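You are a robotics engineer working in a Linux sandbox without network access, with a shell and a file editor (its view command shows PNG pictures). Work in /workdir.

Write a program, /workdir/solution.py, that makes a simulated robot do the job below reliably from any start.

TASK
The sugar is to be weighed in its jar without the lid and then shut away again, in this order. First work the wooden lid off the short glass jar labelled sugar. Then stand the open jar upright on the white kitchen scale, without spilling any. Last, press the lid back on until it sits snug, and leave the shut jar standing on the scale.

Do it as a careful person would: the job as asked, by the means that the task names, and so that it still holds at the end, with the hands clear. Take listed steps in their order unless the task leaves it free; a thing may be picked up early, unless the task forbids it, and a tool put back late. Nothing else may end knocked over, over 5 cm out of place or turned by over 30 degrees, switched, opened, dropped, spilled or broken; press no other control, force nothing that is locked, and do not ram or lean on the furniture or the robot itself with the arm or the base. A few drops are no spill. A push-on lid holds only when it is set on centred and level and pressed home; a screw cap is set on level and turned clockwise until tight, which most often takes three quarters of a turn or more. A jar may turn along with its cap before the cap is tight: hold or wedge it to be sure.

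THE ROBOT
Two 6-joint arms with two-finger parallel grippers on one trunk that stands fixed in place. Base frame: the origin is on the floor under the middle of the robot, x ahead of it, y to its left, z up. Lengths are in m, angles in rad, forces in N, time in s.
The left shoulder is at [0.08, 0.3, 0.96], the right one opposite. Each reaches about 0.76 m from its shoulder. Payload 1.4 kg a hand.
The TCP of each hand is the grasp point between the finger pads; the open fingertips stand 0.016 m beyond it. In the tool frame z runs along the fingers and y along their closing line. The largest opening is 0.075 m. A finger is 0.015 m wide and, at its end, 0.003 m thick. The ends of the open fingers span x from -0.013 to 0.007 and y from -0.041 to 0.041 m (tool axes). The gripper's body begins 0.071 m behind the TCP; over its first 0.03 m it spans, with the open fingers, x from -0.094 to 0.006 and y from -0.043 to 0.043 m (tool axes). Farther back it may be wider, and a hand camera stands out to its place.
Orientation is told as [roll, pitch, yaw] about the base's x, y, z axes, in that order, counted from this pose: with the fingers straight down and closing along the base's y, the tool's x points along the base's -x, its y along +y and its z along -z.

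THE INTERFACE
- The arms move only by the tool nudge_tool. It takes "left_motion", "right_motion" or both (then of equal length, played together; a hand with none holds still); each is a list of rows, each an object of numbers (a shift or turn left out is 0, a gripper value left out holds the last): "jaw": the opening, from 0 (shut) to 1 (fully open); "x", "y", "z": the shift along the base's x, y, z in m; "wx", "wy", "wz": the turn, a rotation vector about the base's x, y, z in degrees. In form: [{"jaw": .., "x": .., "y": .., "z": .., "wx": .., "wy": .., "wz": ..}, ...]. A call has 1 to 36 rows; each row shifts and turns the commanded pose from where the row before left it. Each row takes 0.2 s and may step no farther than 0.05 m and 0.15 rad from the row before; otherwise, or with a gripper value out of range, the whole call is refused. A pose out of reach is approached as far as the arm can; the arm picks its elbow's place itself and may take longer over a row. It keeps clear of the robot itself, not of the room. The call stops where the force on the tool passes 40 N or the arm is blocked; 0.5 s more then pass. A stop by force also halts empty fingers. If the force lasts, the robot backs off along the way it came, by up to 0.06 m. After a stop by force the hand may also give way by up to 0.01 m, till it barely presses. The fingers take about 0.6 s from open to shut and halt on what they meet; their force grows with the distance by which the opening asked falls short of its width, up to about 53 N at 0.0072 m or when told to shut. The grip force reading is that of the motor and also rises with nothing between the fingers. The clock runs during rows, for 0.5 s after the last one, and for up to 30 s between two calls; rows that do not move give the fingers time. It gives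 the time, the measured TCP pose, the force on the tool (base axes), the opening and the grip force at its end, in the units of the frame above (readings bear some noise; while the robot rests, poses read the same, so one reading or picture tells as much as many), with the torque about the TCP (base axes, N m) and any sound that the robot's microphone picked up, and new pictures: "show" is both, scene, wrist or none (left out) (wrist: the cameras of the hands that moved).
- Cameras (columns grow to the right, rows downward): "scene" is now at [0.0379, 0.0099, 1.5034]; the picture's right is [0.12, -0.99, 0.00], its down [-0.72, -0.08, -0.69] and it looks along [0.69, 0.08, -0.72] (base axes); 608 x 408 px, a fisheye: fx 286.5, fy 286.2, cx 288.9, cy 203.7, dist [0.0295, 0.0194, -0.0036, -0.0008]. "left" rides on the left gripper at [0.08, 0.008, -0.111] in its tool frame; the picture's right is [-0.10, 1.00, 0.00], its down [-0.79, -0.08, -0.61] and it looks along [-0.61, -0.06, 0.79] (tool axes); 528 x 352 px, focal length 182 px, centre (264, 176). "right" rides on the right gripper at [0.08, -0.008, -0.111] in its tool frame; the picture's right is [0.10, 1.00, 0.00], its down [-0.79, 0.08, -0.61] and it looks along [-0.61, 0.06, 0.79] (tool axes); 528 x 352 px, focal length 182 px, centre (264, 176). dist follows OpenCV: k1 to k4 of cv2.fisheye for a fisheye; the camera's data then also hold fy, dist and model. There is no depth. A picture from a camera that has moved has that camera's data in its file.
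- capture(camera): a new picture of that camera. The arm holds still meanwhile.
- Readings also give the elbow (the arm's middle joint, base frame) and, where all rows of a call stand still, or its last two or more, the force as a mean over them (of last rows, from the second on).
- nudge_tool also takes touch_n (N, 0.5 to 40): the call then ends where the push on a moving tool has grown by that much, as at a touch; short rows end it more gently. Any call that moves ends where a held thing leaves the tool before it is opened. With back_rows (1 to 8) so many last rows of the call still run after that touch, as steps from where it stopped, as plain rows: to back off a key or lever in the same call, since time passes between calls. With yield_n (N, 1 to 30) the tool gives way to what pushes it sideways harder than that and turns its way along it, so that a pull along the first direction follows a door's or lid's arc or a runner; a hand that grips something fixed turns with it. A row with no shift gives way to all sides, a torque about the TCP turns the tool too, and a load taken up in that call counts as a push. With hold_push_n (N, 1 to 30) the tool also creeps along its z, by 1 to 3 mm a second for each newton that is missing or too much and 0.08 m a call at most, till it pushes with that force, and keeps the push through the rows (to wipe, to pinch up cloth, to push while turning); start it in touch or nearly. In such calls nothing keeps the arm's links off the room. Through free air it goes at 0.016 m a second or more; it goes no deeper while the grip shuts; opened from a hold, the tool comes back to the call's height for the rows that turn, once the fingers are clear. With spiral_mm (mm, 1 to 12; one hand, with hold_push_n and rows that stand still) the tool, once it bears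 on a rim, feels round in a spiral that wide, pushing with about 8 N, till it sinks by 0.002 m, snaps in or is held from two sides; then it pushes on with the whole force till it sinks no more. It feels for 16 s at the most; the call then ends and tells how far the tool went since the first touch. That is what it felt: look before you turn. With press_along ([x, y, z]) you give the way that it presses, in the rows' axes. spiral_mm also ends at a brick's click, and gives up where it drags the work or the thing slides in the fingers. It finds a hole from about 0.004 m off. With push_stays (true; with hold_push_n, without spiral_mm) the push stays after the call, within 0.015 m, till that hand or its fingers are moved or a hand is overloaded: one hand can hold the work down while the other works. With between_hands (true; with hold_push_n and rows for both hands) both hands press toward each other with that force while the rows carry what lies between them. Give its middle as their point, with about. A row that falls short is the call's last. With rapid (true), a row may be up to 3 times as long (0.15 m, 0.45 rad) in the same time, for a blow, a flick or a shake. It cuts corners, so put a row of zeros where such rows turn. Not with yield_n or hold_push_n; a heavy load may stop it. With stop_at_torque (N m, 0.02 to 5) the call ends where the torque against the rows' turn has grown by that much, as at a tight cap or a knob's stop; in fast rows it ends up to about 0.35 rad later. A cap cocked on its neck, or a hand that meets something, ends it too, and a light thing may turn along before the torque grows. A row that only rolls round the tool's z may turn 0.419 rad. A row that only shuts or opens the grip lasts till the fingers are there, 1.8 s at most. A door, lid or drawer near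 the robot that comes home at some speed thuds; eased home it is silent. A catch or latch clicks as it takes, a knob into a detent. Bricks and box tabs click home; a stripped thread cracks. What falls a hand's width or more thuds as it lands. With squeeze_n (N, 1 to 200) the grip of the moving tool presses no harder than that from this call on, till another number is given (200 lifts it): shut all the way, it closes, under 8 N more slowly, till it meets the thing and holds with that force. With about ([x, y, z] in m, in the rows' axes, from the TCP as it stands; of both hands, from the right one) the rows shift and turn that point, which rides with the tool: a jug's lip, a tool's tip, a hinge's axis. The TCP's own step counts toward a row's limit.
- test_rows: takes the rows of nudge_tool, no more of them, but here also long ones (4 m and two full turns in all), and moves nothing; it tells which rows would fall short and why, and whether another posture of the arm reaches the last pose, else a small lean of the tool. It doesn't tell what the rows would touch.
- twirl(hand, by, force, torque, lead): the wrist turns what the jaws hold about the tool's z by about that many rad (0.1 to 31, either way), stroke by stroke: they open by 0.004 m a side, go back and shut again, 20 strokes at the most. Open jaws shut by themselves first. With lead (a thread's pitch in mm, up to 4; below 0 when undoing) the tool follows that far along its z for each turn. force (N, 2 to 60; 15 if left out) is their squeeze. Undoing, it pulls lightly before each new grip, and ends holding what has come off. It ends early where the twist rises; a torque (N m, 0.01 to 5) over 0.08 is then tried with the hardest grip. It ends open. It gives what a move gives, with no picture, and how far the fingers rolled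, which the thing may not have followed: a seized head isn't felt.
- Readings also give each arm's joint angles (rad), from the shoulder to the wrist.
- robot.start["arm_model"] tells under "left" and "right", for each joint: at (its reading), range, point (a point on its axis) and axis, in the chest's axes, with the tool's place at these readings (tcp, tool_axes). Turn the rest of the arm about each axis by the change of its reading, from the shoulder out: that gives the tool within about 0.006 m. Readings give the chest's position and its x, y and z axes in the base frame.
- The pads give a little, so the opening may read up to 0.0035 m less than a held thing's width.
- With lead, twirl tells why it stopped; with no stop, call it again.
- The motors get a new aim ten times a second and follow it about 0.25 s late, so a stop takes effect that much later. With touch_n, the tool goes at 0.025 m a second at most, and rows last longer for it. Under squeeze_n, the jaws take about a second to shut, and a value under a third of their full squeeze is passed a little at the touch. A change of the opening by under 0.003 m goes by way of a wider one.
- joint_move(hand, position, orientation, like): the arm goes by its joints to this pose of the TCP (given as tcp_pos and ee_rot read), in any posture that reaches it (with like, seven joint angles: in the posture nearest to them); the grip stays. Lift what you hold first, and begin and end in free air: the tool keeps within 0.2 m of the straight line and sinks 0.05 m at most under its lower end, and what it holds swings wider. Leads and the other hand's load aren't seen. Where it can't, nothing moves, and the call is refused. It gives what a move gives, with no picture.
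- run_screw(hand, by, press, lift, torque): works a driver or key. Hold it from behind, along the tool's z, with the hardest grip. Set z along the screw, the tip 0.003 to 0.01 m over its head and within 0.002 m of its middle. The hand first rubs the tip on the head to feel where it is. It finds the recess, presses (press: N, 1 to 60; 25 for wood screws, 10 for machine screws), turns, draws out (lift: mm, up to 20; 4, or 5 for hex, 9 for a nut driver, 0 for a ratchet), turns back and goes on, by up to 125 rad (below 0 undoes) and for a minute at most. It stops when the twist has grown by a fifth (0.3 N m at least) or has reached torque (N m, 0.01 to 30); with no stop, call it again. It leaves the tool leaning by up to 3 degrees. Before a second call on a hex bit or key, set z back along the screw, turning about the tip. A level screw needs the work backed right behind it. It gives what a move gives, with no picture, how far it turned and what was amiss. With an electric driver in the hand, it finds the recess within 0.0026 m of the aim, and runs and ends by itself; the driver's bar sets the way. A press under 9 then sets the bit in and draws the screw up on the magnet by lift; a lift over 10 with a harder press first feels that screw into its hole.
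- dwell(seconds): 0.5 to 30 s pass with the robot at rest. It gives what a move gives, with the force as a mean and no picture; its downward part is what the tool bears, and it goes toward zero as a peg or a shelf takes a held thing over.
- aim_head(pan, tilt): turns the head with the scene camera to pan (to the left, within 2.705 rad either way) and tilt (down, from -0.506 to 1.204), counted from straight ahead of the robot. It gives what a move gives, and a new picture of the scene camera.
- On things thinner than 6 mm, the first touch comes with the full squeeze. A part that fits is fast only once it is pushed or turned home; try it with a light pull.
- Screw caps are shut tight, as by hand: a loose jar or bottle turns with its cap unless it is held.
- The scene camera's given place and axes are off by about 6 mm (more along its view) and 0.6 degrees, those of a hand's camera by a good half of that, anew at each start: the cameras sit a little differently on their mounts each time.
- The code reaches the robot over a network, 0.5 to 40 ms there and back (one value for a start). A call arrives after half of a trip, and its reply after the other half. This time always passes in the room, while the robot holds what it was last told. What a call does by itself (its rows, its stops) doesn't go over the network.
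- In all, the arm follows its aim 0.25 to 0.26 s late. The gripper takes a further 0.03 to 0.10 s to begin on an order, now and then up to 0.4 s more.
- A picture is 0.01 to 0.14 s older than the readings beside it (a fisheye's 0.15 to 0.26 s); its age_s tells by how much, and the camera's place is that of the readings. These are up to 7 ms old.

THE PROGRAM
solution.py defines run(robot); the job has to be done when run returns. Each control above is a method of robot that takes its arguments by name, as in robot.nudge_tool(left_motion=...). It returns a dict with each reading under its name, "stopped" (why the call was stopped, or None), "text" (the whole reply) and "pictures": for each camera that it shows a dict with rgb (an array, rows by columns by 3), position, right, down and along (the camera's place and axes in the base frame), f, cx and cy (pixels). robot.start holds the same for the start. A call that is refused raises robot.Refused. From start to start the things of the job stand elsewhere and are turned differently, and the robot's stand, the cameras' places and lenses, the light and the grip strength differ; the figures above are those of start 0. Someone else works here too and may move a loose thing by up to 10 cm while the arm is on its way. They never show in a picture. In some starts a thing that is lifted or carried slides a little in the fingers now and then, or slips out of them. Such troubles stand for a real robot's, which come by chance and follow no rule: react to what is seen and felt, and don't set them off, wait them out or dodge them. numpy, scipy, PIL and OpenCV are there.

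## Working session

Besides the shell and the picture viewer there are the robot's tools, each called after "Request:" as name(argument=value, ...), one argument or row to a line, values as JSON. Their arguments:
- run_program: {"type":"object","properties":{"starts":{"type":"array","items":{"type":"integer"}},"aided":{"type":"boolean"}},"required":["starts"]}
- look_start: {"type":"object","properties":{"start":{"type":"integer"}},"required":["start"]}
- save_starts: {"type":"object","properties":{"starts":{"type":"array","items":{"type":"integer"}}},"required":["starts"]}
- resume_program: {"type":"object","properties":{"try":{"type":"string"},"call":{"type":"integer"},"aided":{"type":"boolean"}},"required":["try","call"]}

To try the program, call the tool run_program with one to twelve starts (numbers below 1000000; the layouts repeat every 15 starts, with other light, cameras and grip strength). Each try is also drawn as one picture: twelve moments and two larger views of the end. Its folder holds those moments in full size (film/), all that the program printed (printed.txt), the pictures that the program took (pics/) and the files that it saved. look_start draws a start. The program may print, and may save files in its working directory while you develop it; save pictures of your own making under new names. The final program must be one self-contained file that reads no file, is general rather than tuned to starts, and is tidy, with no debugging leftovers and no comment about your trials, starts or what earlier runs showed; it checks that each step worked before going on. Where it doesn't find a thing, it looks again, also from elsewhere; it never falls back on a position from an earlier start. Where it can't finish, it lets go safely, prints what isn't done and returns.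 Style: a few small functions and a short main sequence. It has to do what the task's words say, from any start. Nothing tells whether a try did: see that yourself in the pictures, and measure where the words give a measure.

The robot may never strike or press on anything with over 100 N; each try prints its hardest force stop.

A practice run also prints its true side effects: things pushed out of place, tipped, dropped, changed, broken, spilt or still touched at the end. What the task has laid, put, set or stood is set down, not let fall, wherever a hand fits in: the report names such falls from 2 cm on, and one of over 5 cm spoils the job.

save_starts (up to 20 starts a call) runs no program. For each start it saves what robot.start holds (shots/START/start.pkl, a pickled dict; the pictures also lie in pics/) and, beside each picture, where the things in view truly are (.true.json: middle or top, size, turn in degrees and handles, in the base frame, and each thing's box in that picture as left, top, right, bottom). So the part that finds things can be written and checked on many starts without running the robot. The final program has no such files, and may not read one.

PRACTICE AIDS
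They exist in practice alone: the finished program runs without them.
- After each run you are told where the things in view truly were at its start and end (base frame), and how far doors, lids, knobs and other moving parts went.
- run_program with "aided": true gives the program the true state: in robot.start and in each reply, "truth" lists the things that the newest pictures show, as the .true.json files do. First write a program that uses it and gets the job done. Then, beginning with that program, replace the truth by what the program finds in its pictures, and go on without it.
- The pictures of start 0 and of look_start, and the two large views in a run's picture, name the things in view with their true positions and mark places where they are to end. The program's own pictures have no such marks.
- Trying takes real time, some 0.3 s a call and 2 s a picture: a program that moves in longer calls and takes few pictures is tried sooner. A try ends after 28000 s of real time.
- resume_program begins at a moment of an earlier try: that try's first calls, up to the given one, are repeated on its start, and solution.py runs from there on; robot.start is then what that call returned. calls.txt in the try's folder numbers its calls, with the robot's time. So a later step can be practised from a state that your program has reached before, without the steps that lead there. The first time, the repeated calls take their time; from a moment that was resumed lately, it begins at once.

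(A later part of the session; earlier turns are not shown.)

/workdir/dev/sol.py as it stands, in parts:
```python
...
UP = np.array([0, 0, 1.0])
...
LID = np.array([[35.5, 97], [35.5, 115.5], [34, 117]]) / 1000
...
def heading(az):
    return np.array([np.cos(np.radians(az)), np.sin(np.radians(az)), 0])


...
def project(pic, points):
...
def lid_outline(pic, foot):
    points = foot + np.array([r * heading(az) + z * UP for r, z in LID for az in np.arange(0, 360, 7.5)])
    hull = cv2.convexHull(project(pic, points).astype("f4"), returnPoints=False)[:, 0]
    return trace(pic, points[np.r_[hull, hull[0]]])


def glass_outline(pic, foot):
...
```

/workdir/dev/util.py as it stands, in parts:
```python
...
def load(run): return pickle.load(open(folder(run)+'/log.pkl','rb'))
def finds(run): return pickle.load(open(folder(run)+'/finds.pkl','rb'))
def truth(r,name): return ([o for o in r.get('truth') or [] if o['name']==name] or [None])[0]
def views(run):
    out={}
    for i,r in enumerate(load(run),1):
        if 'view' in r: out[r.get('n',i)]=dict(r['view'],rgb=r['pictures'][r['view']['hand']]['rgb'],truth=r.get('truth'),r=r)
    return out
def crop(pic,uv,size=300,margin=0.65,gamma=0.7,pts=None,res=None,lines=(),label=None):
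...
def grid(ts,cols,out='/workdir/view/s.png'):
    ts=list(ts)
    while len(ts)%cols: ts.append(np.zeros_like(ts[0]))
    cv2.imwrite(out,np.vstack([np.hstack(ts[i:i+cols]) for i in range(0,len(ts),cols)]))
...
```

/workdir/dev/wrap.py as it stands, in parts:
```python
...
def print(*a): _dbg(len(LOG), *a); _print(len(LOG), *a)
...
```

```bash
cd /workdir/dev; for s in 1 5 14; do echo == $s; grep -A400 'weigh left' ../runs/021_start$s/debug.txt | cut -c1-230 | sed 's/array//g' | head -70; done
```

```text
== 1
134 weigh left t 138 [ 603.9  -26.7 1034.7] az -50 th 75.9 roll -1.7 turn [1.  2.4 1.8] gap 0.075 [('jar', ([ 666., -105.,  898.]), 0), ('lid', ([ 679., -285.,  923.]), 1)]
       find_glass [668.1 -99.7 903. ] 0.59 0.708
136 shut_jar right t 142 [ 624.2 -136.3 1047.8] az 34 th 78.0 roll 0.7 turn [ 2.  -0.9  0.3] gap 0.068 [('jar', ([ 666., -105.,  898.]), 0), ('lid', ([ 616., -142.,  936.]), 1)]
       find_glass [674.4 -98.7 896.9] 0.685 0.648
139 shut_jar right t 145 [ 668.8 -102.5 1031.4] az 35 th 78.1 roll -0.0 turn [ 2.  -0.9  0.4] gap 0.068 [('jar', ([ 666., -105.,  898.]), 0), ('lid', ([ 660., -109.,  920.]), 0)]
140 shut_jar left t 146 [ 603.9  -26.5 1035.7] az -50 th 75.9 roll -1.8 turn [0.9 2.5 1.8] gap 0.075 [('jar', ([ 666., -105.,  898.]), 0), ('lid', ([ 661., -108.,  920.]), 0)]
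       find_glass [680.9 -94.8 897.8] 0.652 0.798
       find_glass [ 669.4 -101.9  905.9] 0.635 0.674
       find_lid [672.5 -98.4 917.5] 1.019 0.882
       find_lid [ 662.6 -105.2  923.6] 0.815 0.679
142 shut_jar right t 148 [ 675.8  -98.6 1038. ] az 35 th 78.2 roll -0.3 turn [ 2.  -1.   0.6] gap 0.068 [('jar', ([ 666., -105.,  898.]), 0), ('lid', ([ 668., -105.,  926.]), 0)]
143 shut_jar left t 149 [ 604.3  -26.3 1036.5] az -50 th 76.0 roll -1.7 turn [0.9 2.4 1.9] gap 0.075 [('jar', ([ 666., -105.,  898.]), 0), ('lid', ([ 668., -105.,  926.]), 0)]
       find_glass [680.8 -94.4 899.3] 0.497 0.721
       find_glass [ 668.  -100.2  902.4] 0.575 0.777
       find_lid [680.4 -94.2 924.3] 1.057 0.833
       find_lid [ 670.6 -101.3  930.4] 0.798 0.675
146 shut_jar right t 151 [ 675.6  -99.5 1037.4] az 35 th 77.7 roll -0.0 turn [ 2.  -1.   0.4] gap 0.068 [('jar', ([ 666., -105.,  898.]), 0), ('lid', ([ 667., -105.,  925.]), 1)]
147 shut_jar left t 152 [ 604.   -26.3 1036.5] az -50 th 76.0 roll -1.8 turn [0.9 2.6 1.9] gap 0.075 [('jar', ([ 666., -105.,  898.]), 0), ('lid', ([ 667., -105.,  926.]), 1)]
       find_glass [681.2 -94.8 899.2] 0.588 0.725
       find_glass [666.4 -99.3 909.5] 0.608 0.64
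       find_lid [679.1 -95.6 923.2] 1.075 0.882
       find_lid [ 670.5 -102.3  929. ] 0.782 0.662
155 shut_jar right t 159 [ 674.6 -100.4 1012.6] az 35 th 78.2 roll -0.1 turn [ 2.  -1.   0.7] gap 0.068 [('jar', ([ 666., -105.,  898.]), 0), ('lid', ([ 666., -105.,  901.]), 0)]
   !! 158 shut_jar/press None ['heard: snap']
159 shut_jar right t 172 [ 675.2 -100.3 1009.9] az 35 th 78.3 roll -0.2 turn [ 2.  -1.   0.8] gap 0.068 [('jar', ([ 667., -105.,  898.]), 0), ('lid', ([ 667., -105.,  898.]), 0)]
163 shut_jar right t 176 [ 622.2 -140.7 1007.4] az 35 th 77.6 roll 0.2 turn [ 2.  -1.3  0.6] gap 0.0751 [('jar', ([ 667., -105.,  898.]), 0), ('lid', ([ 667., -105.,  898.]), 0)]
       find_lid [681.6 -95.7 896.7] 0.977 0.964
164 shut_jar left t 177 [ 604.2  -26.2 1038.6] az -50 th 76.1 roll -1.7 turn [0.9 2.7 1.8] gap 0.075 [('jar', ([ 667., -105.,  898.]), 0), ('lid', ([ 667., -105.,  898.]), 0)]
164 Done.
== 5
116 weigh left t 124 [ 555.3  -32.1 1030.4] az -50 th 76.0 roll -0.9 turn [ 0.5 -1.7 -0.8] gap 0.0748 [('jar', ([ 616., -102.,  898.]), 0), ('lid', ([ 628., -279.,  906.]), 3)]
       find_glass [ 625.7 -105.1  900.5] 0.563 0.679
118 shut_jar right t 127 [ 561.4 -146.2 1039.6] az 34 th 75.5 roll 1.0 turn [-3.8 -0.5 -0.3] gap 0.0698 [('jar', ([ 616., -102.,  898.]), 0), ('lid', ([ 567., -138.,  929.]), 2)]
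       find_glass [ 617.8 -104.6  899.8] 0.622 0.743
123 shut_jar right t 131 [ 612.7 -107.6 1032. ] az 35 th 78.0 roll -0.1 turn [-3.8 -0.7 -0.2] gap 0.0698 [('jar', ([ 616., -102.,  898.]), 0), ('lid', ([618., -99., 921.]), 0)]
124 shut_jar left t 132 [ 555.8  -31.7 1031.6] az -50 th 76.2 roll -0.8 turn [ 0.5 -1.8 -0.8] gap 0.0748 [('jar', ([ 616., -102.,  898.]), 0), ('lid', ([619., -99., 921.]), 0)]
       find_glass [ 613.1 -107.6  901.3] 0.614 0.758
       find_glass [ 624.1 -104.3  904.1] 0.582 0.644
       find_lid [ 618.8 -102.5  924.5] 0.923 0.783
       find_lid [ 630.  -105.4  923.5] 0.78 0.645
134 shut_jar right t 140 [ 609.9 -110.8 1034.7] az 35 th 78.2 roll -0.1 turn [-3.9 -0.7 -0. ] gap 0.0698 [('jar', ([ 616., -102.,  898.]), 0), ('lid', ([ 616., -102.,  924.]), 1)]
135 shut_jar left t 141 [ 555.9  -31.8 1032.6] az -49 th 76.2 roll -0.7 turn [ 0.5 -1.8 -0.8] gap 0.0748 [('jar', ([ 616., -102.,  898.]), 0), ('lid', ([ 616., -102.,  924.]), 0)]
       find_glass [ 617.8 -106.   902.5] 0.644 0.749
       find_glass [ 625.5 -105.7  907.1] 0.586 0.636
       find_lid [ 616.6 -105.3  927.7] 1.02 0.752
       find_lid [ 626.4 -107.7  926.5] 0.768 0.645
139 shut_jar right t 144 [ 610.8 -111.  1036.1] az 35 th 78.0 roll -0.0 turn [-3.9 -0.7  0. ] gap 0.0698 [('jar', ([ 616., -102.,  898.]), 0), ('lid', ([ 617., -102.,  926.]), 0)]
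140 shut_jar left t 145 [ 556.4  -31.4 1032.9] az -49 th 76.4 roll -0.7 turn [ 0.5 -1.8 -0.7] gap 0.0748 [('jar', ([ 616., -102.,  898.]), 0), ('lid', ([ 617., -102.,  926.]), 0)]
       find_glass [ 617.8 -106.4  902.8] 0.606 0.733
       find_glass [ 626.8 -106.2  908.5] 0.566 0.565
       find_lid [ 617.7 -105.4  929.1] 1.015 0.775
       find_lid [ 627.3 -106.8  928.2] 0.812 0.645
150 shut_jar right t 153 [ 612.9 -110.6 1018.7] az 35 th 80.0 roll -0.3 turn [-3.7 -0.8 -0.1] gap 0.0698 [('jar', ([ 617., -101.,  898.]), 0), ('lid', ([ 619., -102.,  910.]), 2)]
162 shut_jar right t 175 [ 612.3 -110.5 1039.3] az 35 th 78.3 roll -0.2 turn [-3.8 -0.6 -0.3] gap 0.0698 [('jar', ([ 614., -105.,  898.]), 0), ('lid', ([ 618., -102.,  929.]), 7)]
163 shut_jar left t 176 [ 556.7  -31.2 1035.9] az -49 th 76.7 roll -0.5 turn [ 0.5 -1.8 -0.8] gap 0.0748 [('jar', ([ 614., -105.,  898.]), 0), ('lid', ([ 618., -102.,  929.]), 7)]
       find_glass [ 615.6 -109.   902.3] 0.631 0.787
       find_glass [ 621.9 -107.4  899.2] 0.543 0.732
       find_lid [ 611.5 -111.   927.8] 0.977 0.345
       find_lid [ 644.8 -122.6  934.5] 0.64 0.478
167 shut_jar right t 179 [ 604.2 -115.9 1037.8] az 36 th 77.8 roll 0.0 turn [-3.8 -0.5  0.1] gap 0.0698 [('jar', ([ 614., -105.,  898.]), 0), ('lid', ([ 610., -107.,  928.]), 7)]
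168 shut_jar left t 180 [ 556.9  -31.  1036.2] az -49 th 76.6 roll -0.6 turn [ 0.5 -1.8 -0.7] gap 0.0748 [('jar', ([ 614., -105.,  898.]), 0), ('lid', ([ 610., -107.,  928.]), 7)]
       find_glass [ 610.4 -111.4  899.7] 0.645 0.774
       find_glass [ 621.3 -106.4  894.2] 0.553 0.659
       find_lid [ 602.8 -117.   926.1] 0.98 0.329
       find_lid [ 640.2 -131.1  934.6] 0.69 0.412
178 shut_jar right t 189 [ 606.9 -115.3 1020.5] az 35 th 79.8 roll -0.5 turn [-3.6 -0.9 -0.2] gap 0.0698 [('jar', ([ 614., -105.,  898.]), 0), ('lid', ([ 613., -108.,  912.]), 5)]
187 shut_jar right t 209 [ 603.  -116.8 1032.8] az 35 th 77.6 roll 0.0 turn [-3.8 -0.6 -0.1] gap 0.0698 [('jar', ([ 607., -105.,  898.]), 0), ('lid', ([ 608., -107.,  923.]), 5)]
188 shut_jar left t 210 [ 557.   -30.8 1038. ] az -49 th 76.9 roll -0.5 turn [ 0.5 -1.8 -0.7] gap 0.0748 [('jar', ([ 607., -105.,  898.]), 0), ('lid', ([ 608., -107.,  923.]), 5)]
       find_glass [ 609.  -110.7  902.4] 0.622 0.859
       find_glass [ 615.7 -109.   899.7] 0.544 0.736
       find_lid [ 604.3 -115.9  922.8] 0.965 0.566
       find_lid [ 633.7 -127.2  927.9] 0.704 0.5
193 shut_jar right t 214 [ 599.3 -118.4 1038.2] az 35 th 78.1 roll -0.0 turn [-3.9 -0.7 -0.1] gap 0.0698 [('jar', ([ 607., -105.,  898.]), 0), ('lid', ([ 605., -110.,  928.]), 4)]
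194 shut_jar left t 215 [ 557.3  -30.8 1038.5] az -49 th 77.0 roll -0.4 turn [ 0.5 -1.9 -0.7] gap 0.0748 [('jar', ([ 607., -105.,  898.]), 0), ('lid', ([ 605., -110.,  928.]), 4)]
       find_glass [ 604.  -111.4  903.6] 0.518 0.656
       find_glass [ 615.8 -108.8  896.8] 0.566 0.691
       find_lid [ 600.7 -117.2  928.3] 1.026 0.713
       find_lid [ 628.6 -129.1  933.4] 0.744 0.571
198 shut_jar right t 218 [ 599.  -116.6 1038.8] az 35 th 78.0 roll 0.1 turn [-3.8 -0.6 -0.4] gap 0.0698 [('jar', ([ 607., -105.,  898.]), 0), ('lid', ([ 605., -109.,  929.]), 4)]
199 shut_jar left t 219 [ 556.7  -30.6 1037.7] az -49 th 76.7 roll -0.6 turn [ 0.5 -1.6 -0.7] gap 0.0748 [('jar', ([ 607., -105.,  898.]), 0), ('lid', ([ 605., -109.,  929.]), 4)]
       find_glass [ 603.8 -110.8  900. ] 0.574 0.858
       find_glass [ 616.6 -110.5  896. ] 0.524 0.65
       find_lid [ 600.4 -115.8  928.7] 1.023 0.632
       find_lid [ 627.  -127.1  932.7] 0.753 0.606
209 shut_jar right t 227 [ 599.2 -113.5 1011.3] az 35 th 78.4 roll -0.2 turn [-3.8 -0.7 -0.2] gap 0.0698 [('jar', ([ 607., -105.,  898.]), 0), ('lid', ([ 605., -105.,  902.]), 4)]
   !! 212 shut_jar/press None ['heard: snap']
213 shut_jar right t 240 [ 600.5 -113.8 1008. ] az 35 th 78.9 roll -0.3 turn [-3.7 -0.7 -0.3] gap 0.0698 [('jar', ([ 605., -106.,  899.]), 1), ('lid', ([ 606., -105.,  899.]), 2)]
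217 shut_jar right t 244 [ 545.7 -150.8 1006.6] az 35 th 77.6 roll 0.2 turn [-3.7 -0.6 -0.1] gap 0.0749 [('jar', ([ 604., -107.,  898.]), 0), ('lid', ([ 604., -107.,  898.]), 0)]
       find_lid [ 605.4 -111.2  900.8] 0.932 0.955
218 shut_jar left t 245 [ 556.6  -30.6 1038.8] az -49 th 77.0 roll -0.5 turn [ 0.5 -1.8 -0.7] gap 0.0748 [('jar', ([ 604., -107.,  898.]), 0), ('lid', ([ 604., -107.,  898.]), 0)]
218 Done.
== 14
113 weigh left t 122 [ 559.6   16.5 1036.9] az -50 th 75.7 roll -1.0 turn [ 0.2 -1.6 -0.4] gap 0.0751 [('jar', ([614., -53., 898.]), 0), ('lid', ([ 620., -230.,  907.]), 2)]
       find_glass [621.7 -55.8 897.7] 0.561 0.59
115 shut_jar right t 125 [ 568.8  -91.8 1028.2] az 34 th 76.1 roll 0.7 turn [ 0.  -2.2 -0.5] gap 0.0684 [('jar', ([614., -53., 898.]), 0), ('lid', ([561., -87., 922.]), 1)]
       find_glass [626.7 -53.3 896.3] 0.631 0.794
118 shut_jar right t 129 [ 621.5  -56.5 1028.6] az 35 th 77.8 roll 0.1 turn [ 0.1 -2.3 -0.5] gap 0.0684 [('jar', ([614., -53., 898.]), 0), ('lid', ([614., -52., 921.]), 0)]
119 shut_jar left t 130 [ 560.8   17.2 1038.5] az -50 th 75.9 roll -0.9 turn [ 0.2 -1.6 -0.2] gap 0.0751 [('jar', ([614., -53., 898.]), 0), ('lid', ([614., -52., 921.]), 0)]
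       find_glass [625.3 -54.4 897.8] 0.615 0.791
       find_glass [621.6 -53.9 899.6] 0.564 0.7
       find_lid [626.8 -51.8 920.4] 1.003 0.867
       find_lid [630.  -61.2 925.8] 0.762 0.636
124 shut_jar right t 134 [ 620.8  -58.3 1029.6] az 35 th 77.8 roll 0.0 turn [ 0.1 -2.3 -0.3] gap 0.0684 [('jar', ([614., -53., 898.]), 0), ('lid', ([613., -52., 922.]), 0)]
125 shut_jar left t 136 [ 560.5   17.2 1038.7] az -50 th 75.9 roll -1.0 turn [ 0.2 -1.5 -0.3] gap 0.0751 [('jar', ([614., -53., 898.]), 0), ('lid', ([613., -52., 922.]), 0)]
       find_glass [630.1 -54.1 900. ] 0.588 0.851
       find_glass [623.7 -57.  899.1] 0.593 0.674
       find_lid [626.  -53.6 921.5] 1.051 0.881
       find_lid [630.  -63.6 926. ] 0.765 0.623
130 shut_jar right t 140 [ 620.4  -60.9 1030.9] az 35 th 77.5 roll 0.4 turn [ 0.  -1.7 -0.2] gap 0.0684 [('jar', ([614., -53., 898.]), 0), ('lid', ([613., -54., 926.]), 1)]
131 shut_jar left t 141 [ 563.4   17.2 1043.6] az -49 th 77.0 roll 0.3 turn [ 0.2 -3.2 -0.4] gap 0.0751 [('jar', ([614., -53., 898.]), 0), ('lid', ([613., -54., 926.]), 1)]
       find_glass [629.2 -53.7 898.3] 0.578 0.719
       find_glass [628.2 -56.6 904.4] 0.616 0.732
       find_lid [625.7 -56.1 922.8] 1.052 0.852
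       find_lid [632.7 -66.  936.2] 0.776 0.605
149 shut_jar right t 155 [ 625.7  -60.4 1016.4] az 35 th 80.0 roll -0.4 turn [ 0.2 -2.2 -0.5] gap 0.0684 [('jar', ([614., -53., 898.]), 0), ('lid', ([617., -54., 910.]), 3)]
157 shut_jar right t 175 [ 622.5  -58.9 1034. ] az 35 th 77.2 roll -0.1 turn [ 0.1 -1.8 -0.4] gap 0.0682 [('jar', ([611., -55., 898.]), 0), ('lid', ([615., -55., 929.]), 9)]
158 shut_jar left t 176 [ 561.5   17.6 1042.8] az -49 th 76.2 roll -0.6 turn [ 0.2 -1.7 -0.3] gap 0.0751 [('jar', ([611., -55., 898.]), 0), ('lid', ([615., -55., 929.]), 9)]
       find_glass [625.7 -54.5 898.3] 0.559 0.716
       find_glass [618.8 -57.3 899.9] 0.586 0.774
       find_lid [624.9 -55.6 929.1] 0.872 0.526
       find_lid [647.8 -82.1 936.5] 0.549 0.362
161 shut_jar right t 178 [ 615.4  -64.  1029.3] az 35 th 78.2 roll -0.6 turn [ 0.  -2.2 -0.3] gap 0.0682 [('jar', ([611., -55., 898.]), 0), ('lid', ([607., -58., 924.]), 9)]
162 shut_jar left t 179 [ 561.5   17.7 1042.7] az -50 th 76.2 roll -0.7 turn [ 0.2 -1.6 -0.3] gap 0.0751 [('jar', ([611., -55., 898.]), 0), ('lid', ([607., -58., 924.]), 9)]
       find_glass [627.5 -56.4 899.2] 0.576 0.816
       find_glass [620.9 -59.7 899.7] 0.602 0.766
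       find_lid [615.8 -63.5 921.2] 0.941 0.49
       find_lid [642.1 -88.9 930.7] 0.581 0.377
165 shut_jar right t 182 [ 616.1  -65.4 1032.3] az 35 th 78.2 roll -0.3 turn [-0.  -2.2 -0.2] gap 0.0682 [('jar', ([611., -55., 898.]), 0), ('lid', ([607., -59., 927.]), 8)]
166 shut_jar left t 183 [ 561.9   17.7 1043.4] az -49 th 76.4 roll -0.6 turn [ 0.2 -1.8 -0.3] gap 0.0751 [('jar', ([611., -55., 898.]), 0), ('lid', ([607., -60., 927.]), 8)]
       find_glass [627.7 -56.1 899.1] 0.585 0.803
       find_glass [622.6 -60.9 900.5] 0.592 0.735
       find_lid [616.6 -65.5 923.9] 0.908 0.441
       find_lid [643.1 -91.3 935.7] 0.561 0.397
181 shut_jar right t 195 [ 619.9  -61.6 1016.9] az 35 th 80.0 roll -0.5 turn [ 0.3 -2.4 -0.2] gap 0.0682 [('jar', ([611., -55., 898.]), 0), ('lid', ([611., -57., 912.]), 7)]
   !! 183 shut_jar/press None ['heard: snap']
184 shut_jar right t 204 [ 622.8  -60.  1004.1] az 35 th 79.6 roll -0.0 turn [ 0.3 -2.4 -0.2] gap 0.0682 [('jar', ([613., -56., 899.]), 2), ('lid', ([614., -55., 899.]), 3)]
188 shut_jar right t 208 [ 556.3 -104.7  957.6] az 35 th 70.4 roll 2.0 turn [-0.1 -2.4 -0.2] gap 0.0752 [('jar', ([611., -56., 898.]), 0), ('lid', ([611., -56., 898.]), 0)]
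       find_lid [626.4 -56.4 897.4] 0.945 0.9
189 shut_jar left t 209 [ 560.6   17.8 1042.7] az -50 th 76.1 roll -1.0 turn [ 0.2 -1.1 -0.3] gap 0.0751 [('jar', ([611., -56., 898.]), 0), ('lid', ([611., -56., 898.]), 0)]
189 Done.
```

```bash
cd /workdir/dev; cat > t11.py <<'E'
from util import *
import sys
ts=[]
for run,ns in (('021_start5',(139,140,150)),('021_start14',(130,131,149)),('021_start1',(146,147,155))):
    V=views(run)
    for n in ns:
        v=V[n]; 
        F=[f for f in finds(run) if f[0]=='find_glass' and V[f[1]]['hand']==v['hand'] and f[1]<=n][-1]
        foot=F[3][0]
        P=np.array([foot+z*UP+0.036*heading(a) for z in (0.06,0.15) for a in range(0,360,30)])
        ts.append(crop(v,project(v,P),440,margin=0.6,label=f'{run} {n}'))
grid(ts,3)
E
python t11.py
```

```text
(no output)
```

View /workdir/view/s.png

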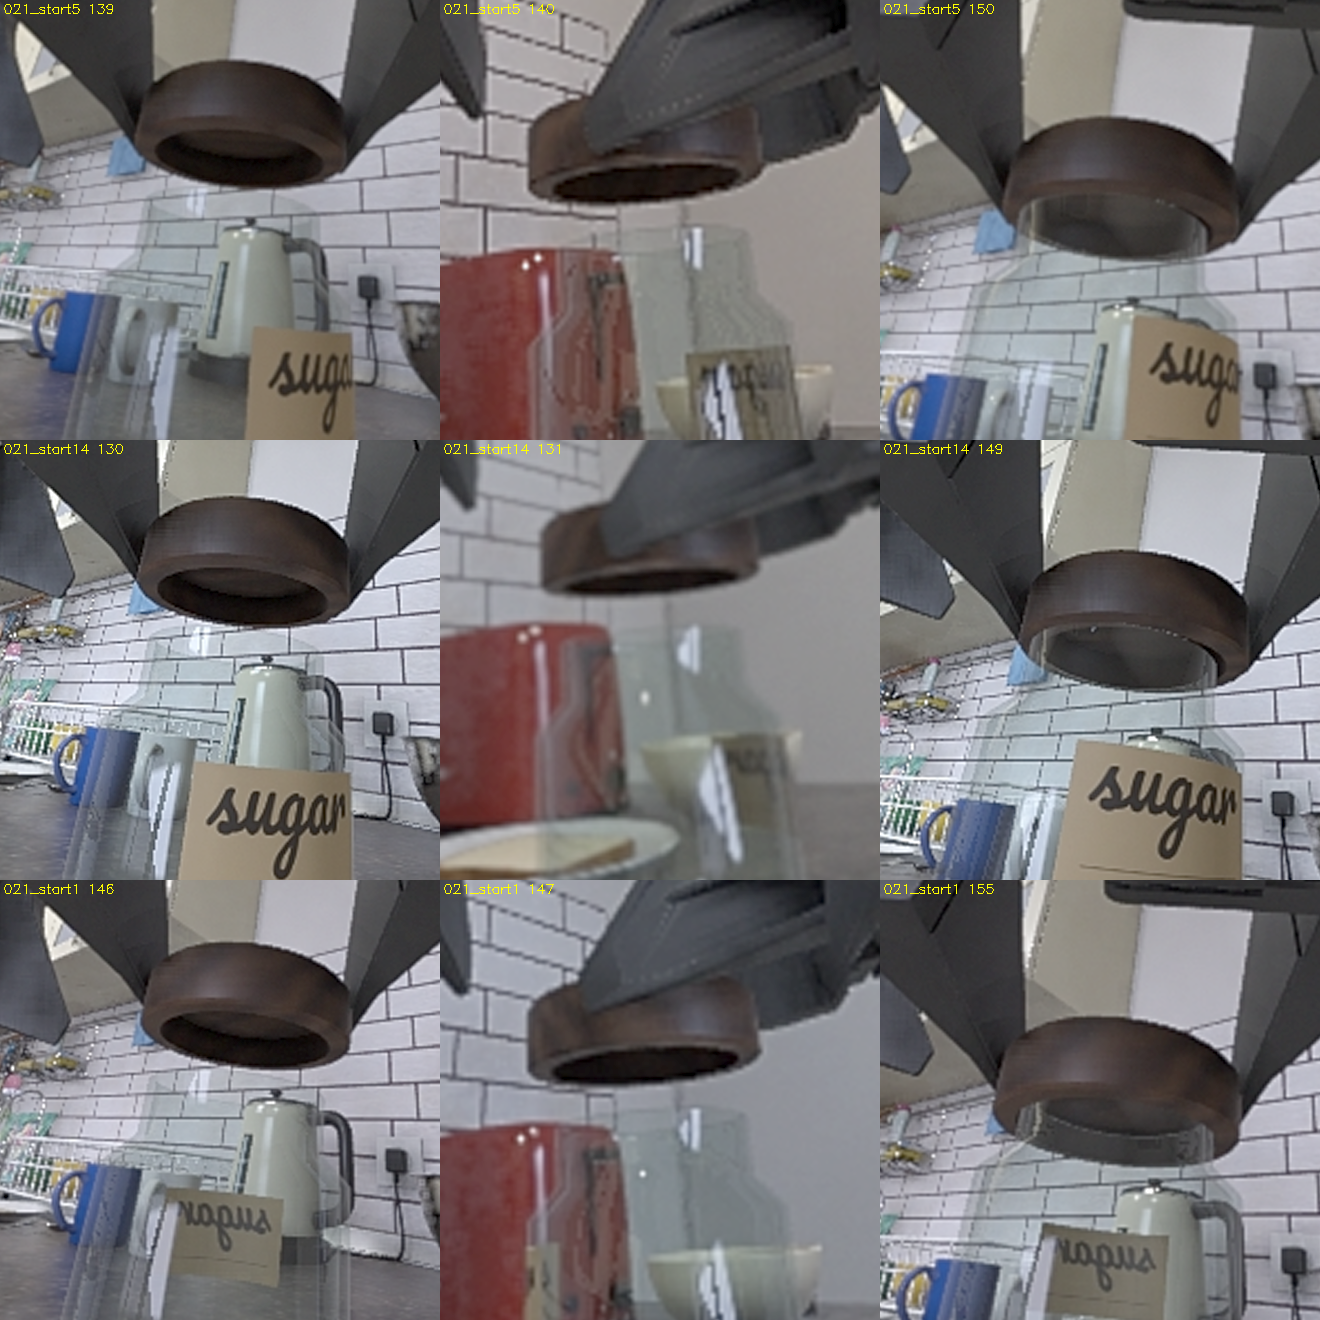

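```bash
cd /workdir/dev; cat > t12.py <<'E'
from util import *
import os
def seat_views(pat):
    out=[]
    for d in sorted(glob.glob('/workdir/runs/'+pat)):
        run=os.path.basename(d)
        if not os.path.exists(d+'/finds.pkl'): continue
        V=views(run); F=finds(run)
        for n,v in V.items():
            if not v['r']['where'].startswith('shut_jar'): continue
            g=[f for f in F if f[1]==n and f[0]=='find_glass']; l=[f for f in F if f[1]==n and f[0]=='find_lid']
            J,Ld=truth(v,'sugar jar'),truth(v,'sugar jar lid')
            if g and l and J and Ld:
                out.append(dict(run=run,n=n,pic={k:v[k] for k in v if k not in('r','truth')},g=g[0][3][0],l=l[0][3][0],ga=g[0][2],la=l[0][2],J=np.array(J['centre'])-[0,0,.054],L=np.array(Ld['centre'])-[0,0,.107],tilt=Ld['tilt']))
    return out
def frame(pic,g):
    r=(g-pic['position'])*[1,1,0]; r/=np.linalg.norm(r); return np.array([r,np.cross(UP,r),UP])
if __name__=='__main__':
    D=seat_views('02[01]*'); pickle.dump(D,open('seat.pkl','wb'))
    for hand in ('left','right'):
        E=[]
        for d in D:
            if d['pic']['hand']!=hand: continue
            e=frame(d['pic'],d['g'])@((d['l']-d['g'])-(d['L']-d['J']))*1e3
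            print(hand,d['run'],d['n'],d['tilt'],e,(d['L']-d['J'])*1e3)
            if d['tilt']<=2: E.append(e)
        print(hand,np.mean(E,0),np.std(E,0),len(E))
E
python t12.py; python - <<'E'
import sys; sys.path.insert(0,'/workdir/dev')
from util import *
r=load('021_start5')[138]; print(r['truth'])
E
```

```text
left 020_start6 125 0 [-35.2  -6.5   0.5] [-2.  1. 24.]
left 020_start6 136 0 [-33.7  -6.3   0.7] [ 4.  4. 23.]
left 020_start6 154 17 [-17.   -5.5 -10.9] [ 3.  3. 31.]
left 020_start6 161 17 [14.2 -1.2 -1.4] [ 5.  5. 29.]
left 020_start6 167 17 [ 7.8 17.4 -3. ] [ 0.  1. 19.]
left 020_start6 190 4 [-28.4  16.9  -9.2] [-21. -14.  22.]
left 020_start6 196 3 [-10.9   9.1 -10.7] [-15.  -7.  26.]
left 020_start6 205 3 [ 4.7 10.7 -8.7] [-8. -5. 26.]
left 020_start6 232 3 [-15.    6.4 -11.7] [-8. -5. 26.]
left 020_start6 239 3 [-38.5   9.3 -16.9] [-5. -2. 28.]
left 020_start6 245 3 [ 4.5  5.1 -8.8] [-9. -5. 26.]
left 020_start8 119 0 [5.5 0.6 4.3] [-4. -2. 30.]
left 020_start8 125 1 [4.2 0.3 2.8] [ 0.  1. 24.]
left 020_start8 131 1 [ 7.8 -0.2  4.3] [ 1.  0. 25.]
left 021_start1 140 0 [-0.9 -1.6 -4.3] [-5. -3. 22.]
left 021_start1 143 0 [ 1.2 -0.2 -0.1] [ 2.  0. 28.]
left 021_start1 147 1 [ 4.3  0.5 -8.4] [ 1.  0. 28.]
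left 021_start10 119 1 [-1.3 -0.5  3.1] [ 2.  1. 27.]
left 021_start10 130 1 [-1.4 -0.4  2.7] [ 0.  1. 27.]
left 021_start12 119 0 [-0.3 -0.8 -0.6] [ 0.  0. 28.]
left 021_start12 123 0 [ 5.  -0.   0.3] [ 1.  0. 25.]
left 021_start13 125 0 [ 1.5 -0.1  0.9] [ 1.  0. 27.]
left 021_start14 119 0 [11.6  1.4  3.1] [ 0.  1. 23.]
left 021_start14 125 0 [10.5  1.   2.8] [-1.  1. 24.]
left 021_start14 131 1 [10.  -0.8  3.9] [-1. -1. 28.]
left 021_start14 158 9 [34.9  5.2  5.6] [ 4.  0. 31.]
left 021_start14 162 9 [36.2  4.4  4.9] [-4. -3. 26.]
left 021_start14 166 8 [34.9  4.3  6.2] [-4. -5. 29.]
left 021_start2 142 1 [4.6 0.3 0.7] [-5. -4. 25.]
left 021_start2 149 0 [-1.5 -0.4 -7.5] [ 1. -1. 27.]
left 021_start3 124 5 [-1.3 -0.7 -3.1] [-4. -2. 20.]
left 021_start3 127 5 [-2.7 -1.1 -3.6] [ 0.  1. 21.]
left 021_start3 132 6 [ 5.6 22.6 -4.5] [ 3.  0. 21.]
left 021_start5 124 0 [ 4.9 -0.3 -3.6] [ 3.  3. 23.]
left 021_start5 135 0 [ 2.1 -0.6 -6.7] [ 0.  0. 26.]
left 021_start5 140 0 [ 0.1 -0.8 -8.4] [ 1.  0. 28.]
left 021_start5 163 7 [25.9  3.8  4.2] [ 4.  3. 31.]
left 021_start5 168 7 [32.   4.1 10.4] [-4. -2. 30.]
left 021_start5 188 5 [23.1  4.2  3.2] [ 1. -2. 25.]
left 021_start5 194 4 [21.   2.9  6.6] [-2. -5. 30.]
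left 021_start5 199 4 [17.5  2.6  5.7] [-2. -4. 31.]
left 021_start9 119 0 [ 4.3 -0.8  0.8] [ 3.  1. 28.]
left 021_start9 129 0 [ 5.3 -0.6 -0.4] [ 0.  1. 23.]
left 021_start9 137 0 [0.8 0.3 0.4] [ 0.  1. 27.]
left [ 0.4 -0.7 -0.4] [11.1  1.8  3.9] 24
right 020_start6 124 0 [ 4.2 -0.2 -0. ] [-2.  1. 24.]
right 020_start6 135 0 [-5.  -0.7 -3.6] [ 4.  4. 23.]
right 020_start6 153 17 [-14.1   0.2  -4.1] [ 3.  3. 31.]
right 020_start6 160 17 [-1.4 -0.4  4.5] [ 5.  5. 29.]
right 020_start6 166 17 [19.5 -3.1 -2.9] [ 0.  1. 19.]
right 020_start6 189 4 [ 7.  -2.5 -0.4] [-21. -14.  22.]
right 020_start6 195 3 [-0.4 -0.  -1.9] [-15.  -7.  26.]
right 020_start6 204 3 [-0.6 -0.5 -2.3] [-8. -5. 26.]
right 020_start6 231 3 [ 0.5 -0.6 -1.7] [-8. -5. 26.]
right 020_start6 238 3 [ 0.5 -0.2 -1.3] [-5. -2. 28.]
right 020_start6 244 3 [-0.2 -0.1 -1.7] [-8. -5. 26.]
right 020_start8 118 0 [6.3 0.3 2.4] [-4. -2. 30.]
right 020_start8 124 1 [ 0.7  1.7 -1.1] [ 0.  1. 24.]
right 020_start8 130 1 [5.6 0.2 0.1] [ 1.  0. 25.]
right 021_start1 139 0 [-1.6  1.8 -2.3] [-6. -4. 22.]
right 021_start1 142 0 [-1.7  1.7 -3. ] [ 2.  0. 28.]
right 021_start1 146 1 [-2.9  1.4 -3. ] [ 1.  0. 27.]
right 021_start10 118 1 [-0.1  1.  -1.1] [ 2.  1. 27.]
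right 021_start10 129 1 [ 5.1 -1.   0.8] [ 0.  1. 26.]
right 021_start12 118 0 [-1.7  1.6 -2.4] [ 0.  0. 28.]
right 021_start12 122 0 [ 3.2  0.4 -0.4] [ 1.  0. 25.]
right 021_start13 124 0 [4.4 0.5 0.3] [ 1.  0. 27.]
right 021_start14 118 0 [ 2.2  0.3 -0.4] [ 0.  1. 23.]
right 021_start14 124 0 [-2.7  1.5 -2.4] [-1.  1. 24.]
right 021_start14 130 1 [-2.8  0.5 -3.5] [-1. -1. 28.]
right 021_start14 157 9 [-4.4  2.3 -0.2] [ 4.  0. 31.]
right 021_start14 161 9 [-8.6  1.6 -4. ] [-4. -3. 26.]
right 021_start14 165 8 [-9.   0.3 -4.1] [-4. -4. 29.]
right 021_start2 141 1 [-1.4  2.1 -2.3] [-5. -4. 25.]
right 021_start2 148 0 [-3.5  1.1 -3.1] [ 1. -1. 27.]
right 021_start3 123 5 [13.1 -1.5  4.2] [-4. -2. 20.]
right 021_start3 126 5 [10.3  5.   3. ] [ 0.  1. 21.]
right 021_start3 131 6 [21.5 -6.   6.2] [ 3.  0. 21.]
right 021_start5 123 0 [ 4.3 -0.5  0.2] [ 2.  3. 23.]
right 021_start5 134 1 [-0.5  1.3 -0.8] [ 0.  0. 26.]
right 021_start5 139 0 [-0.3  1.5 -1.7] [ 1.  0. 28.]
right 021_start5 162 7 [-9.5  0.8 -5.4] [ 4.  3. 31.]
right 021_start5 167 7 [-5.1 -0.6 -3.6] [-4. -2. 30.]
right 021_start5 187 5 [-6.4  1.  -4.6] [ 1. -2. 25.]
right 021_start5 193 4 [-1.6  0.2 -5.3] [-2. -5. 30.]
right 021_start5 198 4 [-1.8  0.1 -2.3] [-2. -4. 31.]
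right 021_start9 118 0 [4.2 0.8 0.7] [ 3.  1. 28.]
right 021_start9 128 0 [ 3.4  0.4 -0.6] [ 0.  1. 23.]
right 021_start9 136 0 [4.1 0.6 0.4] [ 0.  1. 27.]
right [ 1.   0.8 -1.1] [3.3 0.8 1.6] 24
[{'name': 'sugar jar', 'centre': [0.616, -0.102, 0.952], 'size': [0.072, 0.072, 0.108], 'yaw': -7.0, 'tilt': 0, 'foot_top_z': [0.898, 1.006]}, {'name': 'kitchen scale pan', 'top': [0.63, -0.112, 0.898], 'size': [0.146, 0.14], 'yaw': 0.0}, {'name': 'sugar jar lid', 'centre': [0.617, -0.102, 1.033], 'size': [0.071, 0.071, 0.02], 'yaw': -55.0, 'tilt': 0, 'foot_top_z': [1.023, 1.043]}, {'name': 'kitchen scale', 'centre': [0.63, -0.13, 0.889], 'size': [0.17, 0.22, 0.018], 'yaw': 0.0, 'tilt': 0, 'foot_top_z': [0.88, 0.898]}, {'name': 'slice of bread', 'centre': [0.884, -0.3, 0.893], 'corners': [[0.936, -0.344, 0.89], [0.926, -0.247, 0.893], [0.825, -0.265, 0.897], [0.84, -0.353, 0.889]], 'top_z': 0.899}, {'name': 'side plate', 'centre': [0.885, -0.3, 0.89], 'size': [0.2, 0.197, 0.02], 'yaw': -90.0, 'tilt': 0, 'foot_top_z': [0.88, 0.9]}]
```

```bash
cd /workdir/dev; cat > t13.py <<'E'
from util import *
D=pickle.load(open('seat.pkl','rb'))
sel=[('021_start1',142),('021_start13',124),('021_start3',126),('021_start5',162),('020_start6',125),('021_start14',119),('021_start3',127),('021_start14',158),('021_start1',147)]
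ts=[]
for run,n in sel:
    d=[d for d in D if d['run']==run and d['n']==n][0]; v=d['pic']
    P=np.r_[lid_outline(v,d['l'])[0],glass_outline(v,d['g'])[0]]
    B=np.array([d['g']+z*UP+0.036*heading(a) for z in (0.07,0.15) for a in range(0,360,30)])
    ts.append(crop(v,project(v,B),480,margin=0.58,gamma=0.55,pts=project(v,P),label=f'{run} {n}'))
grid(ts,3)
E
python t13.py; grep -n "right t" ../runs/021_start3/debug.txt | cut -c1-240 | sed 's/array//g'
```

```text
21:53 open_jar/close_in right t 60 [ 549.   -19.3 1054.8] az 69 th 76.6 roll 1.0 turn [-0.8  0.9 -1.1] gap 0.0748 [('jar', ([572.,  95., 880.]), 0), ('lid', ([572.,  95., 880.]), 0)]
23:56 open_jar/close_in right t 64 [565.8  68.1 994.7] az 70 th 78.1 roll -0.7 turn [-1.   0.4 -1. ] gap 0.0748 [('jar', ([572.,  95., 880.]), 0), ('lid', ([572.,  95., 880.]), 0)]
25:64 open_jar/close_in right t 70 [564.4  66.7 986.8] az 70 th 77.8 roll 0.2 turn [-1.   0.6 -0.9] gap 0.0748 [('jar', ([572.,  95., 880.]), 0), ('lid', ([572.,  95., 880.]), 0)]
27:67 open_jar/close_in right t 73 [572.6  87.2 988.5] az 70 th 77.9 roll 0.2 turn [-1.1  0.7 -0.8] gap 0.0748 [('jar', ([572.,  95., 880.]), 0), ('lid', ([572.,  95., 880.]), 0)]
29:75 open_jar right t 80 [ 574.9   88.1 1007. ] az 70 th 76.7 roll 1.6 turn [-1.   0.4 -1. ] gap 0.069 [('jar', ([572.,  96., 880.]), 0), ('lid', ([574.,  95., 896.]), 3)]
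45:120 shut_jar right t 128 [ 558.2  -92.3 1030. ] az 34 th 76.9 roll 1.8 turn [-0.4  0.6 -1.2] gap 0.0677 [('jar', ([610., -50., 898.]), 0), ('lid', ([558., -87., 914.]), 5)]
47:123 shut_jar right t 131 [ 605.8  -57.8 1032.9] az 35 th 77.9 roll 0.1 turn [-0.4  0.8 -1.1] gap 0.0677 [('jar', ([610., -50., 898.]), 0), ('lid', ([606., -52., 918.]), 5)]
53:126 shut_jar right t 133 [ 609.6  -54.7 1033. ] az 35 th 77.6 roll 0.2 turn [-0.4  1.  -1.1] gap 0.0677 [('jar', ([610., -50., 898.]), 0), ('lid', ([610., -49., 919.]), 5)]
59:131 shut_jar right t 137 [ 613.4  -57.6 1033.7] az 35 th 78.1 roll -0.3 turn [-0.4  0.9 -0.9] gap 0.0677 [('jar', ([610., -50., 898.]), 0), ('lid', ([613., -50., 919.]), 6)]
65:146 shut_jar right t 150 [ 593.9  -65.4 1018.8] az 35 th 80.7 roll -0.1 turn [-0.   0.5 -1.1] gap 0.0677 [('jar', ([597., -56., 898.]), 0), ('lid', ([594., -59., 905.]), 9)]
67:148 shut_jar right t 155 [ 598.   -62.4 1011.6] az 35 th 80.6 roll -0.3 turn [-0.1  0.5 -1. ] gap 0.0677 [('jar', ([598., -56., 898.]), 1), ('lid', ([598., -56., 898.]), 1)]
68:152 shut_jar right t 159 [ 524.4 -109.2  937.8] az 35 th 66.1 roll 2.3 turn [-0.6  0.7 -0.9] gap 0.0749 [('jar', ([598., -56., 898.]), 0), ('lid', ([598., -56., 898.]), 0)]
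```

View /workdir/view/s.png

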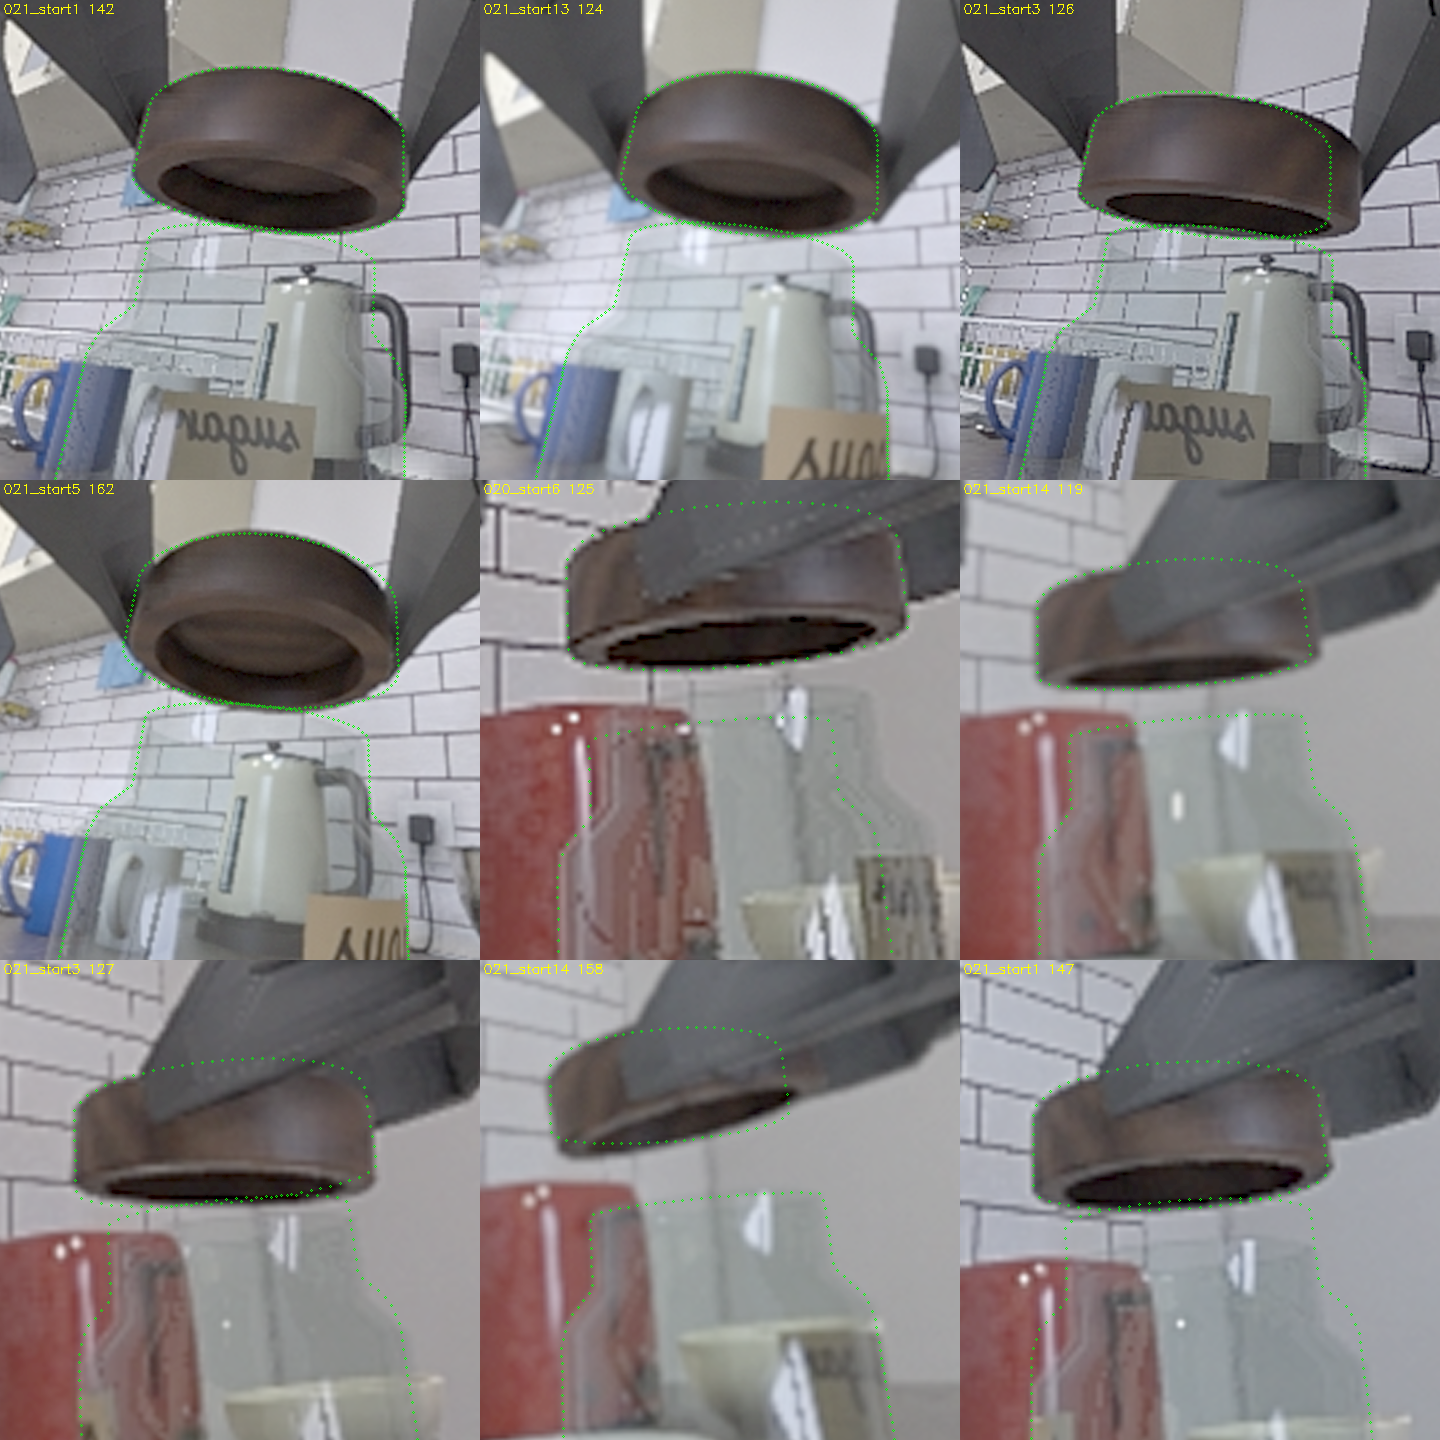

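```bash
cd /workdir/dev; cat > t14.py <<'E'
from util import *
import os,sys
for d in sorted(glob.glob('/workdir/runs/'+sys.argv[1])):
    run=os.path.basename(d)
    if not os.path.exists(d+'/finds.pkl'): continue
    V=views(run); a=[];b=[]
    for n,v in V.items():
        if v['r'][v['hand']+'_finger_gap']>0.0735: continue
        o=truth(v,'sugar jar lid' if v['hand']=='right' else 'sugar jar')
        if o: (a if v['hand']=='right' else b).append('%d:%.0f/%d'%(n,(o['centre'][2]-v['tcp'][2])*1e3,o['tilt']))
    print(run,'JAR',' '.join(b)); print('            LID',' '.join(a))
E
python t14.py '0[12]*'
```

```text
014_start0 JAR 25:-13/0 28:-12/2 82:32/0
            LID 83:-2/0
014_start1 JAR 24:-15/0 27:-14/2 105:-19/1 107:-22/4
            LID 92:1/2 124:1/1 128:2/0 139:1/0 148:2/0 159:2/0 179:2/1 187:2/1
014_start2 JAR 22:-9/1 25:38/7 39:-26/1
            LID 
014_start3 JAR 38:-52/0
            LID 
014_start5 JAR 29:-15/0 32:-14/4 95:32/0
            LID 96:-5/9
014_start6 JAR 26:-12/1 29:-14/2
            LID 
015_start0 JAR 
            LID 4:-2/0
016_start5 JAR 
            LID 8:-4/1
017_start0 JAR 
            LID 7:-2/0
018_start1 JAR 
            LID 2:2/4 4:3/6 6:4/10
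019_start1 JAR 
            LID 2:2/2 4:2/1 6:2/1 8:2/0
020_start0 JAR 
            LID 
020_start1 JAR 
            LID 
020_start13 JAR 
            LID 
020_start2 JAR 
            LID 
020_start3 JAR 
            LID 
020_start5 JAR 
            LID 
020_start6 JAR 22:-14/1 25:-13/0 36:-12/0 102:-15/0 112:-17/2
            LID 75:-2/3 121:-2/2 124:-1/0 135:-1/0 144:-1/2 153:-1/17 160:-1/17 166:-1/17 178:1/14 189:-1/4 195:-1/3 204:-0/3 221:0/2 231:-0/3 238:-0/3 244:-1/3 258:1/2 261:-0/1
020_start8 JAR 24:-10/1 27:-11/0 35:-11/1 96:-13/1 106:-14/0
            LID 74:-0/2 115:1/3 118:1/0 124:2/1 130:1/1 136:2/1 140:2/0
021_start0 JAR 25:-12/1 28:-12/0 32:-11/0 94:-14/2 97:-81/0
            LID 70:-2/2 98:-1/3
021_start1 JAR 27:-16/1 30:-15/1 40:-15/1 116:-16/0 126:-20/2
            LID 88:-6/1 136:-5/1 139:-4/0 142:-5/0 146:-5/1 155:-5/0 159:-5/0
021_start10 JAR 32:-13/0 35:-12/0 41:-11/1 94:-18/1 104:-20/0
            LID 73:-9/0 115:-8/3 118:-6/1 129:-8/1 138:-6/1 142:-6/0
021_start12 JAR 22:-17/1 25:-17/1 33:-17/0 91:-16/0 101:-18/2
            LID 69:-4/2 115:-2/2 118:-1/0 122:-1/0 132:-0/1 136:-1/0
021_start13 JAR 27:-14/1 31:-12/1 36:-12/1 102:-14/1 112:-15/0
            LID 77:-3/1 121:-1/3 124:-2/0 133:-1/0 137:-1/0
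021_start14 JAR 28:-15/0 31:-16/0 36:-16/1 96:-19/2 106:-21/1
            LID 69:-1/2 115:1/1 118:-1/0 124:-1/0 130:2/1 149:1/3 157:2/9 161:2/9 165:2/8 181:2/7 184:2/3
021_start2 JAR 38:-9/1 42:-9/0 49:-7/1 119:-10/0 129:-13/1
            LID 96:-5/0 138:-4/1 141:-3/1 148:-2/0 155:-2/1 159:-3/0
021_start3 JAR 25:-12/1 28:-11/0 38:-11/0 101:-14/3 111:-16/1
            LID 75:-4/3 120:-9/5 123:-8/5 126:-7/5 131:-8/6 146:-7/9 148:-7/1
021_start5 JAR 30:-11/1 33:-11/0 44:-12/1 99:-13/0 109:-16/1
            LID 77:-2/1 118:-4/2 123:-4/0 134:-4/1 139:-3/0 150:-2/2 162:-3/7 167:-3/7 178:-1/5 187:-3/5 193:-3/4 198:-3/4 209:-2/4 213:-2/2
021_start9 JAR 23:-15/0 26:-15/0 36:-17/1 91:-20/3 101:-22/2
            LID 69:-9/2 115:-2/5 118:-1/0 128:-2/0 136:-2/0 146:-1/0 150:-1/0
```

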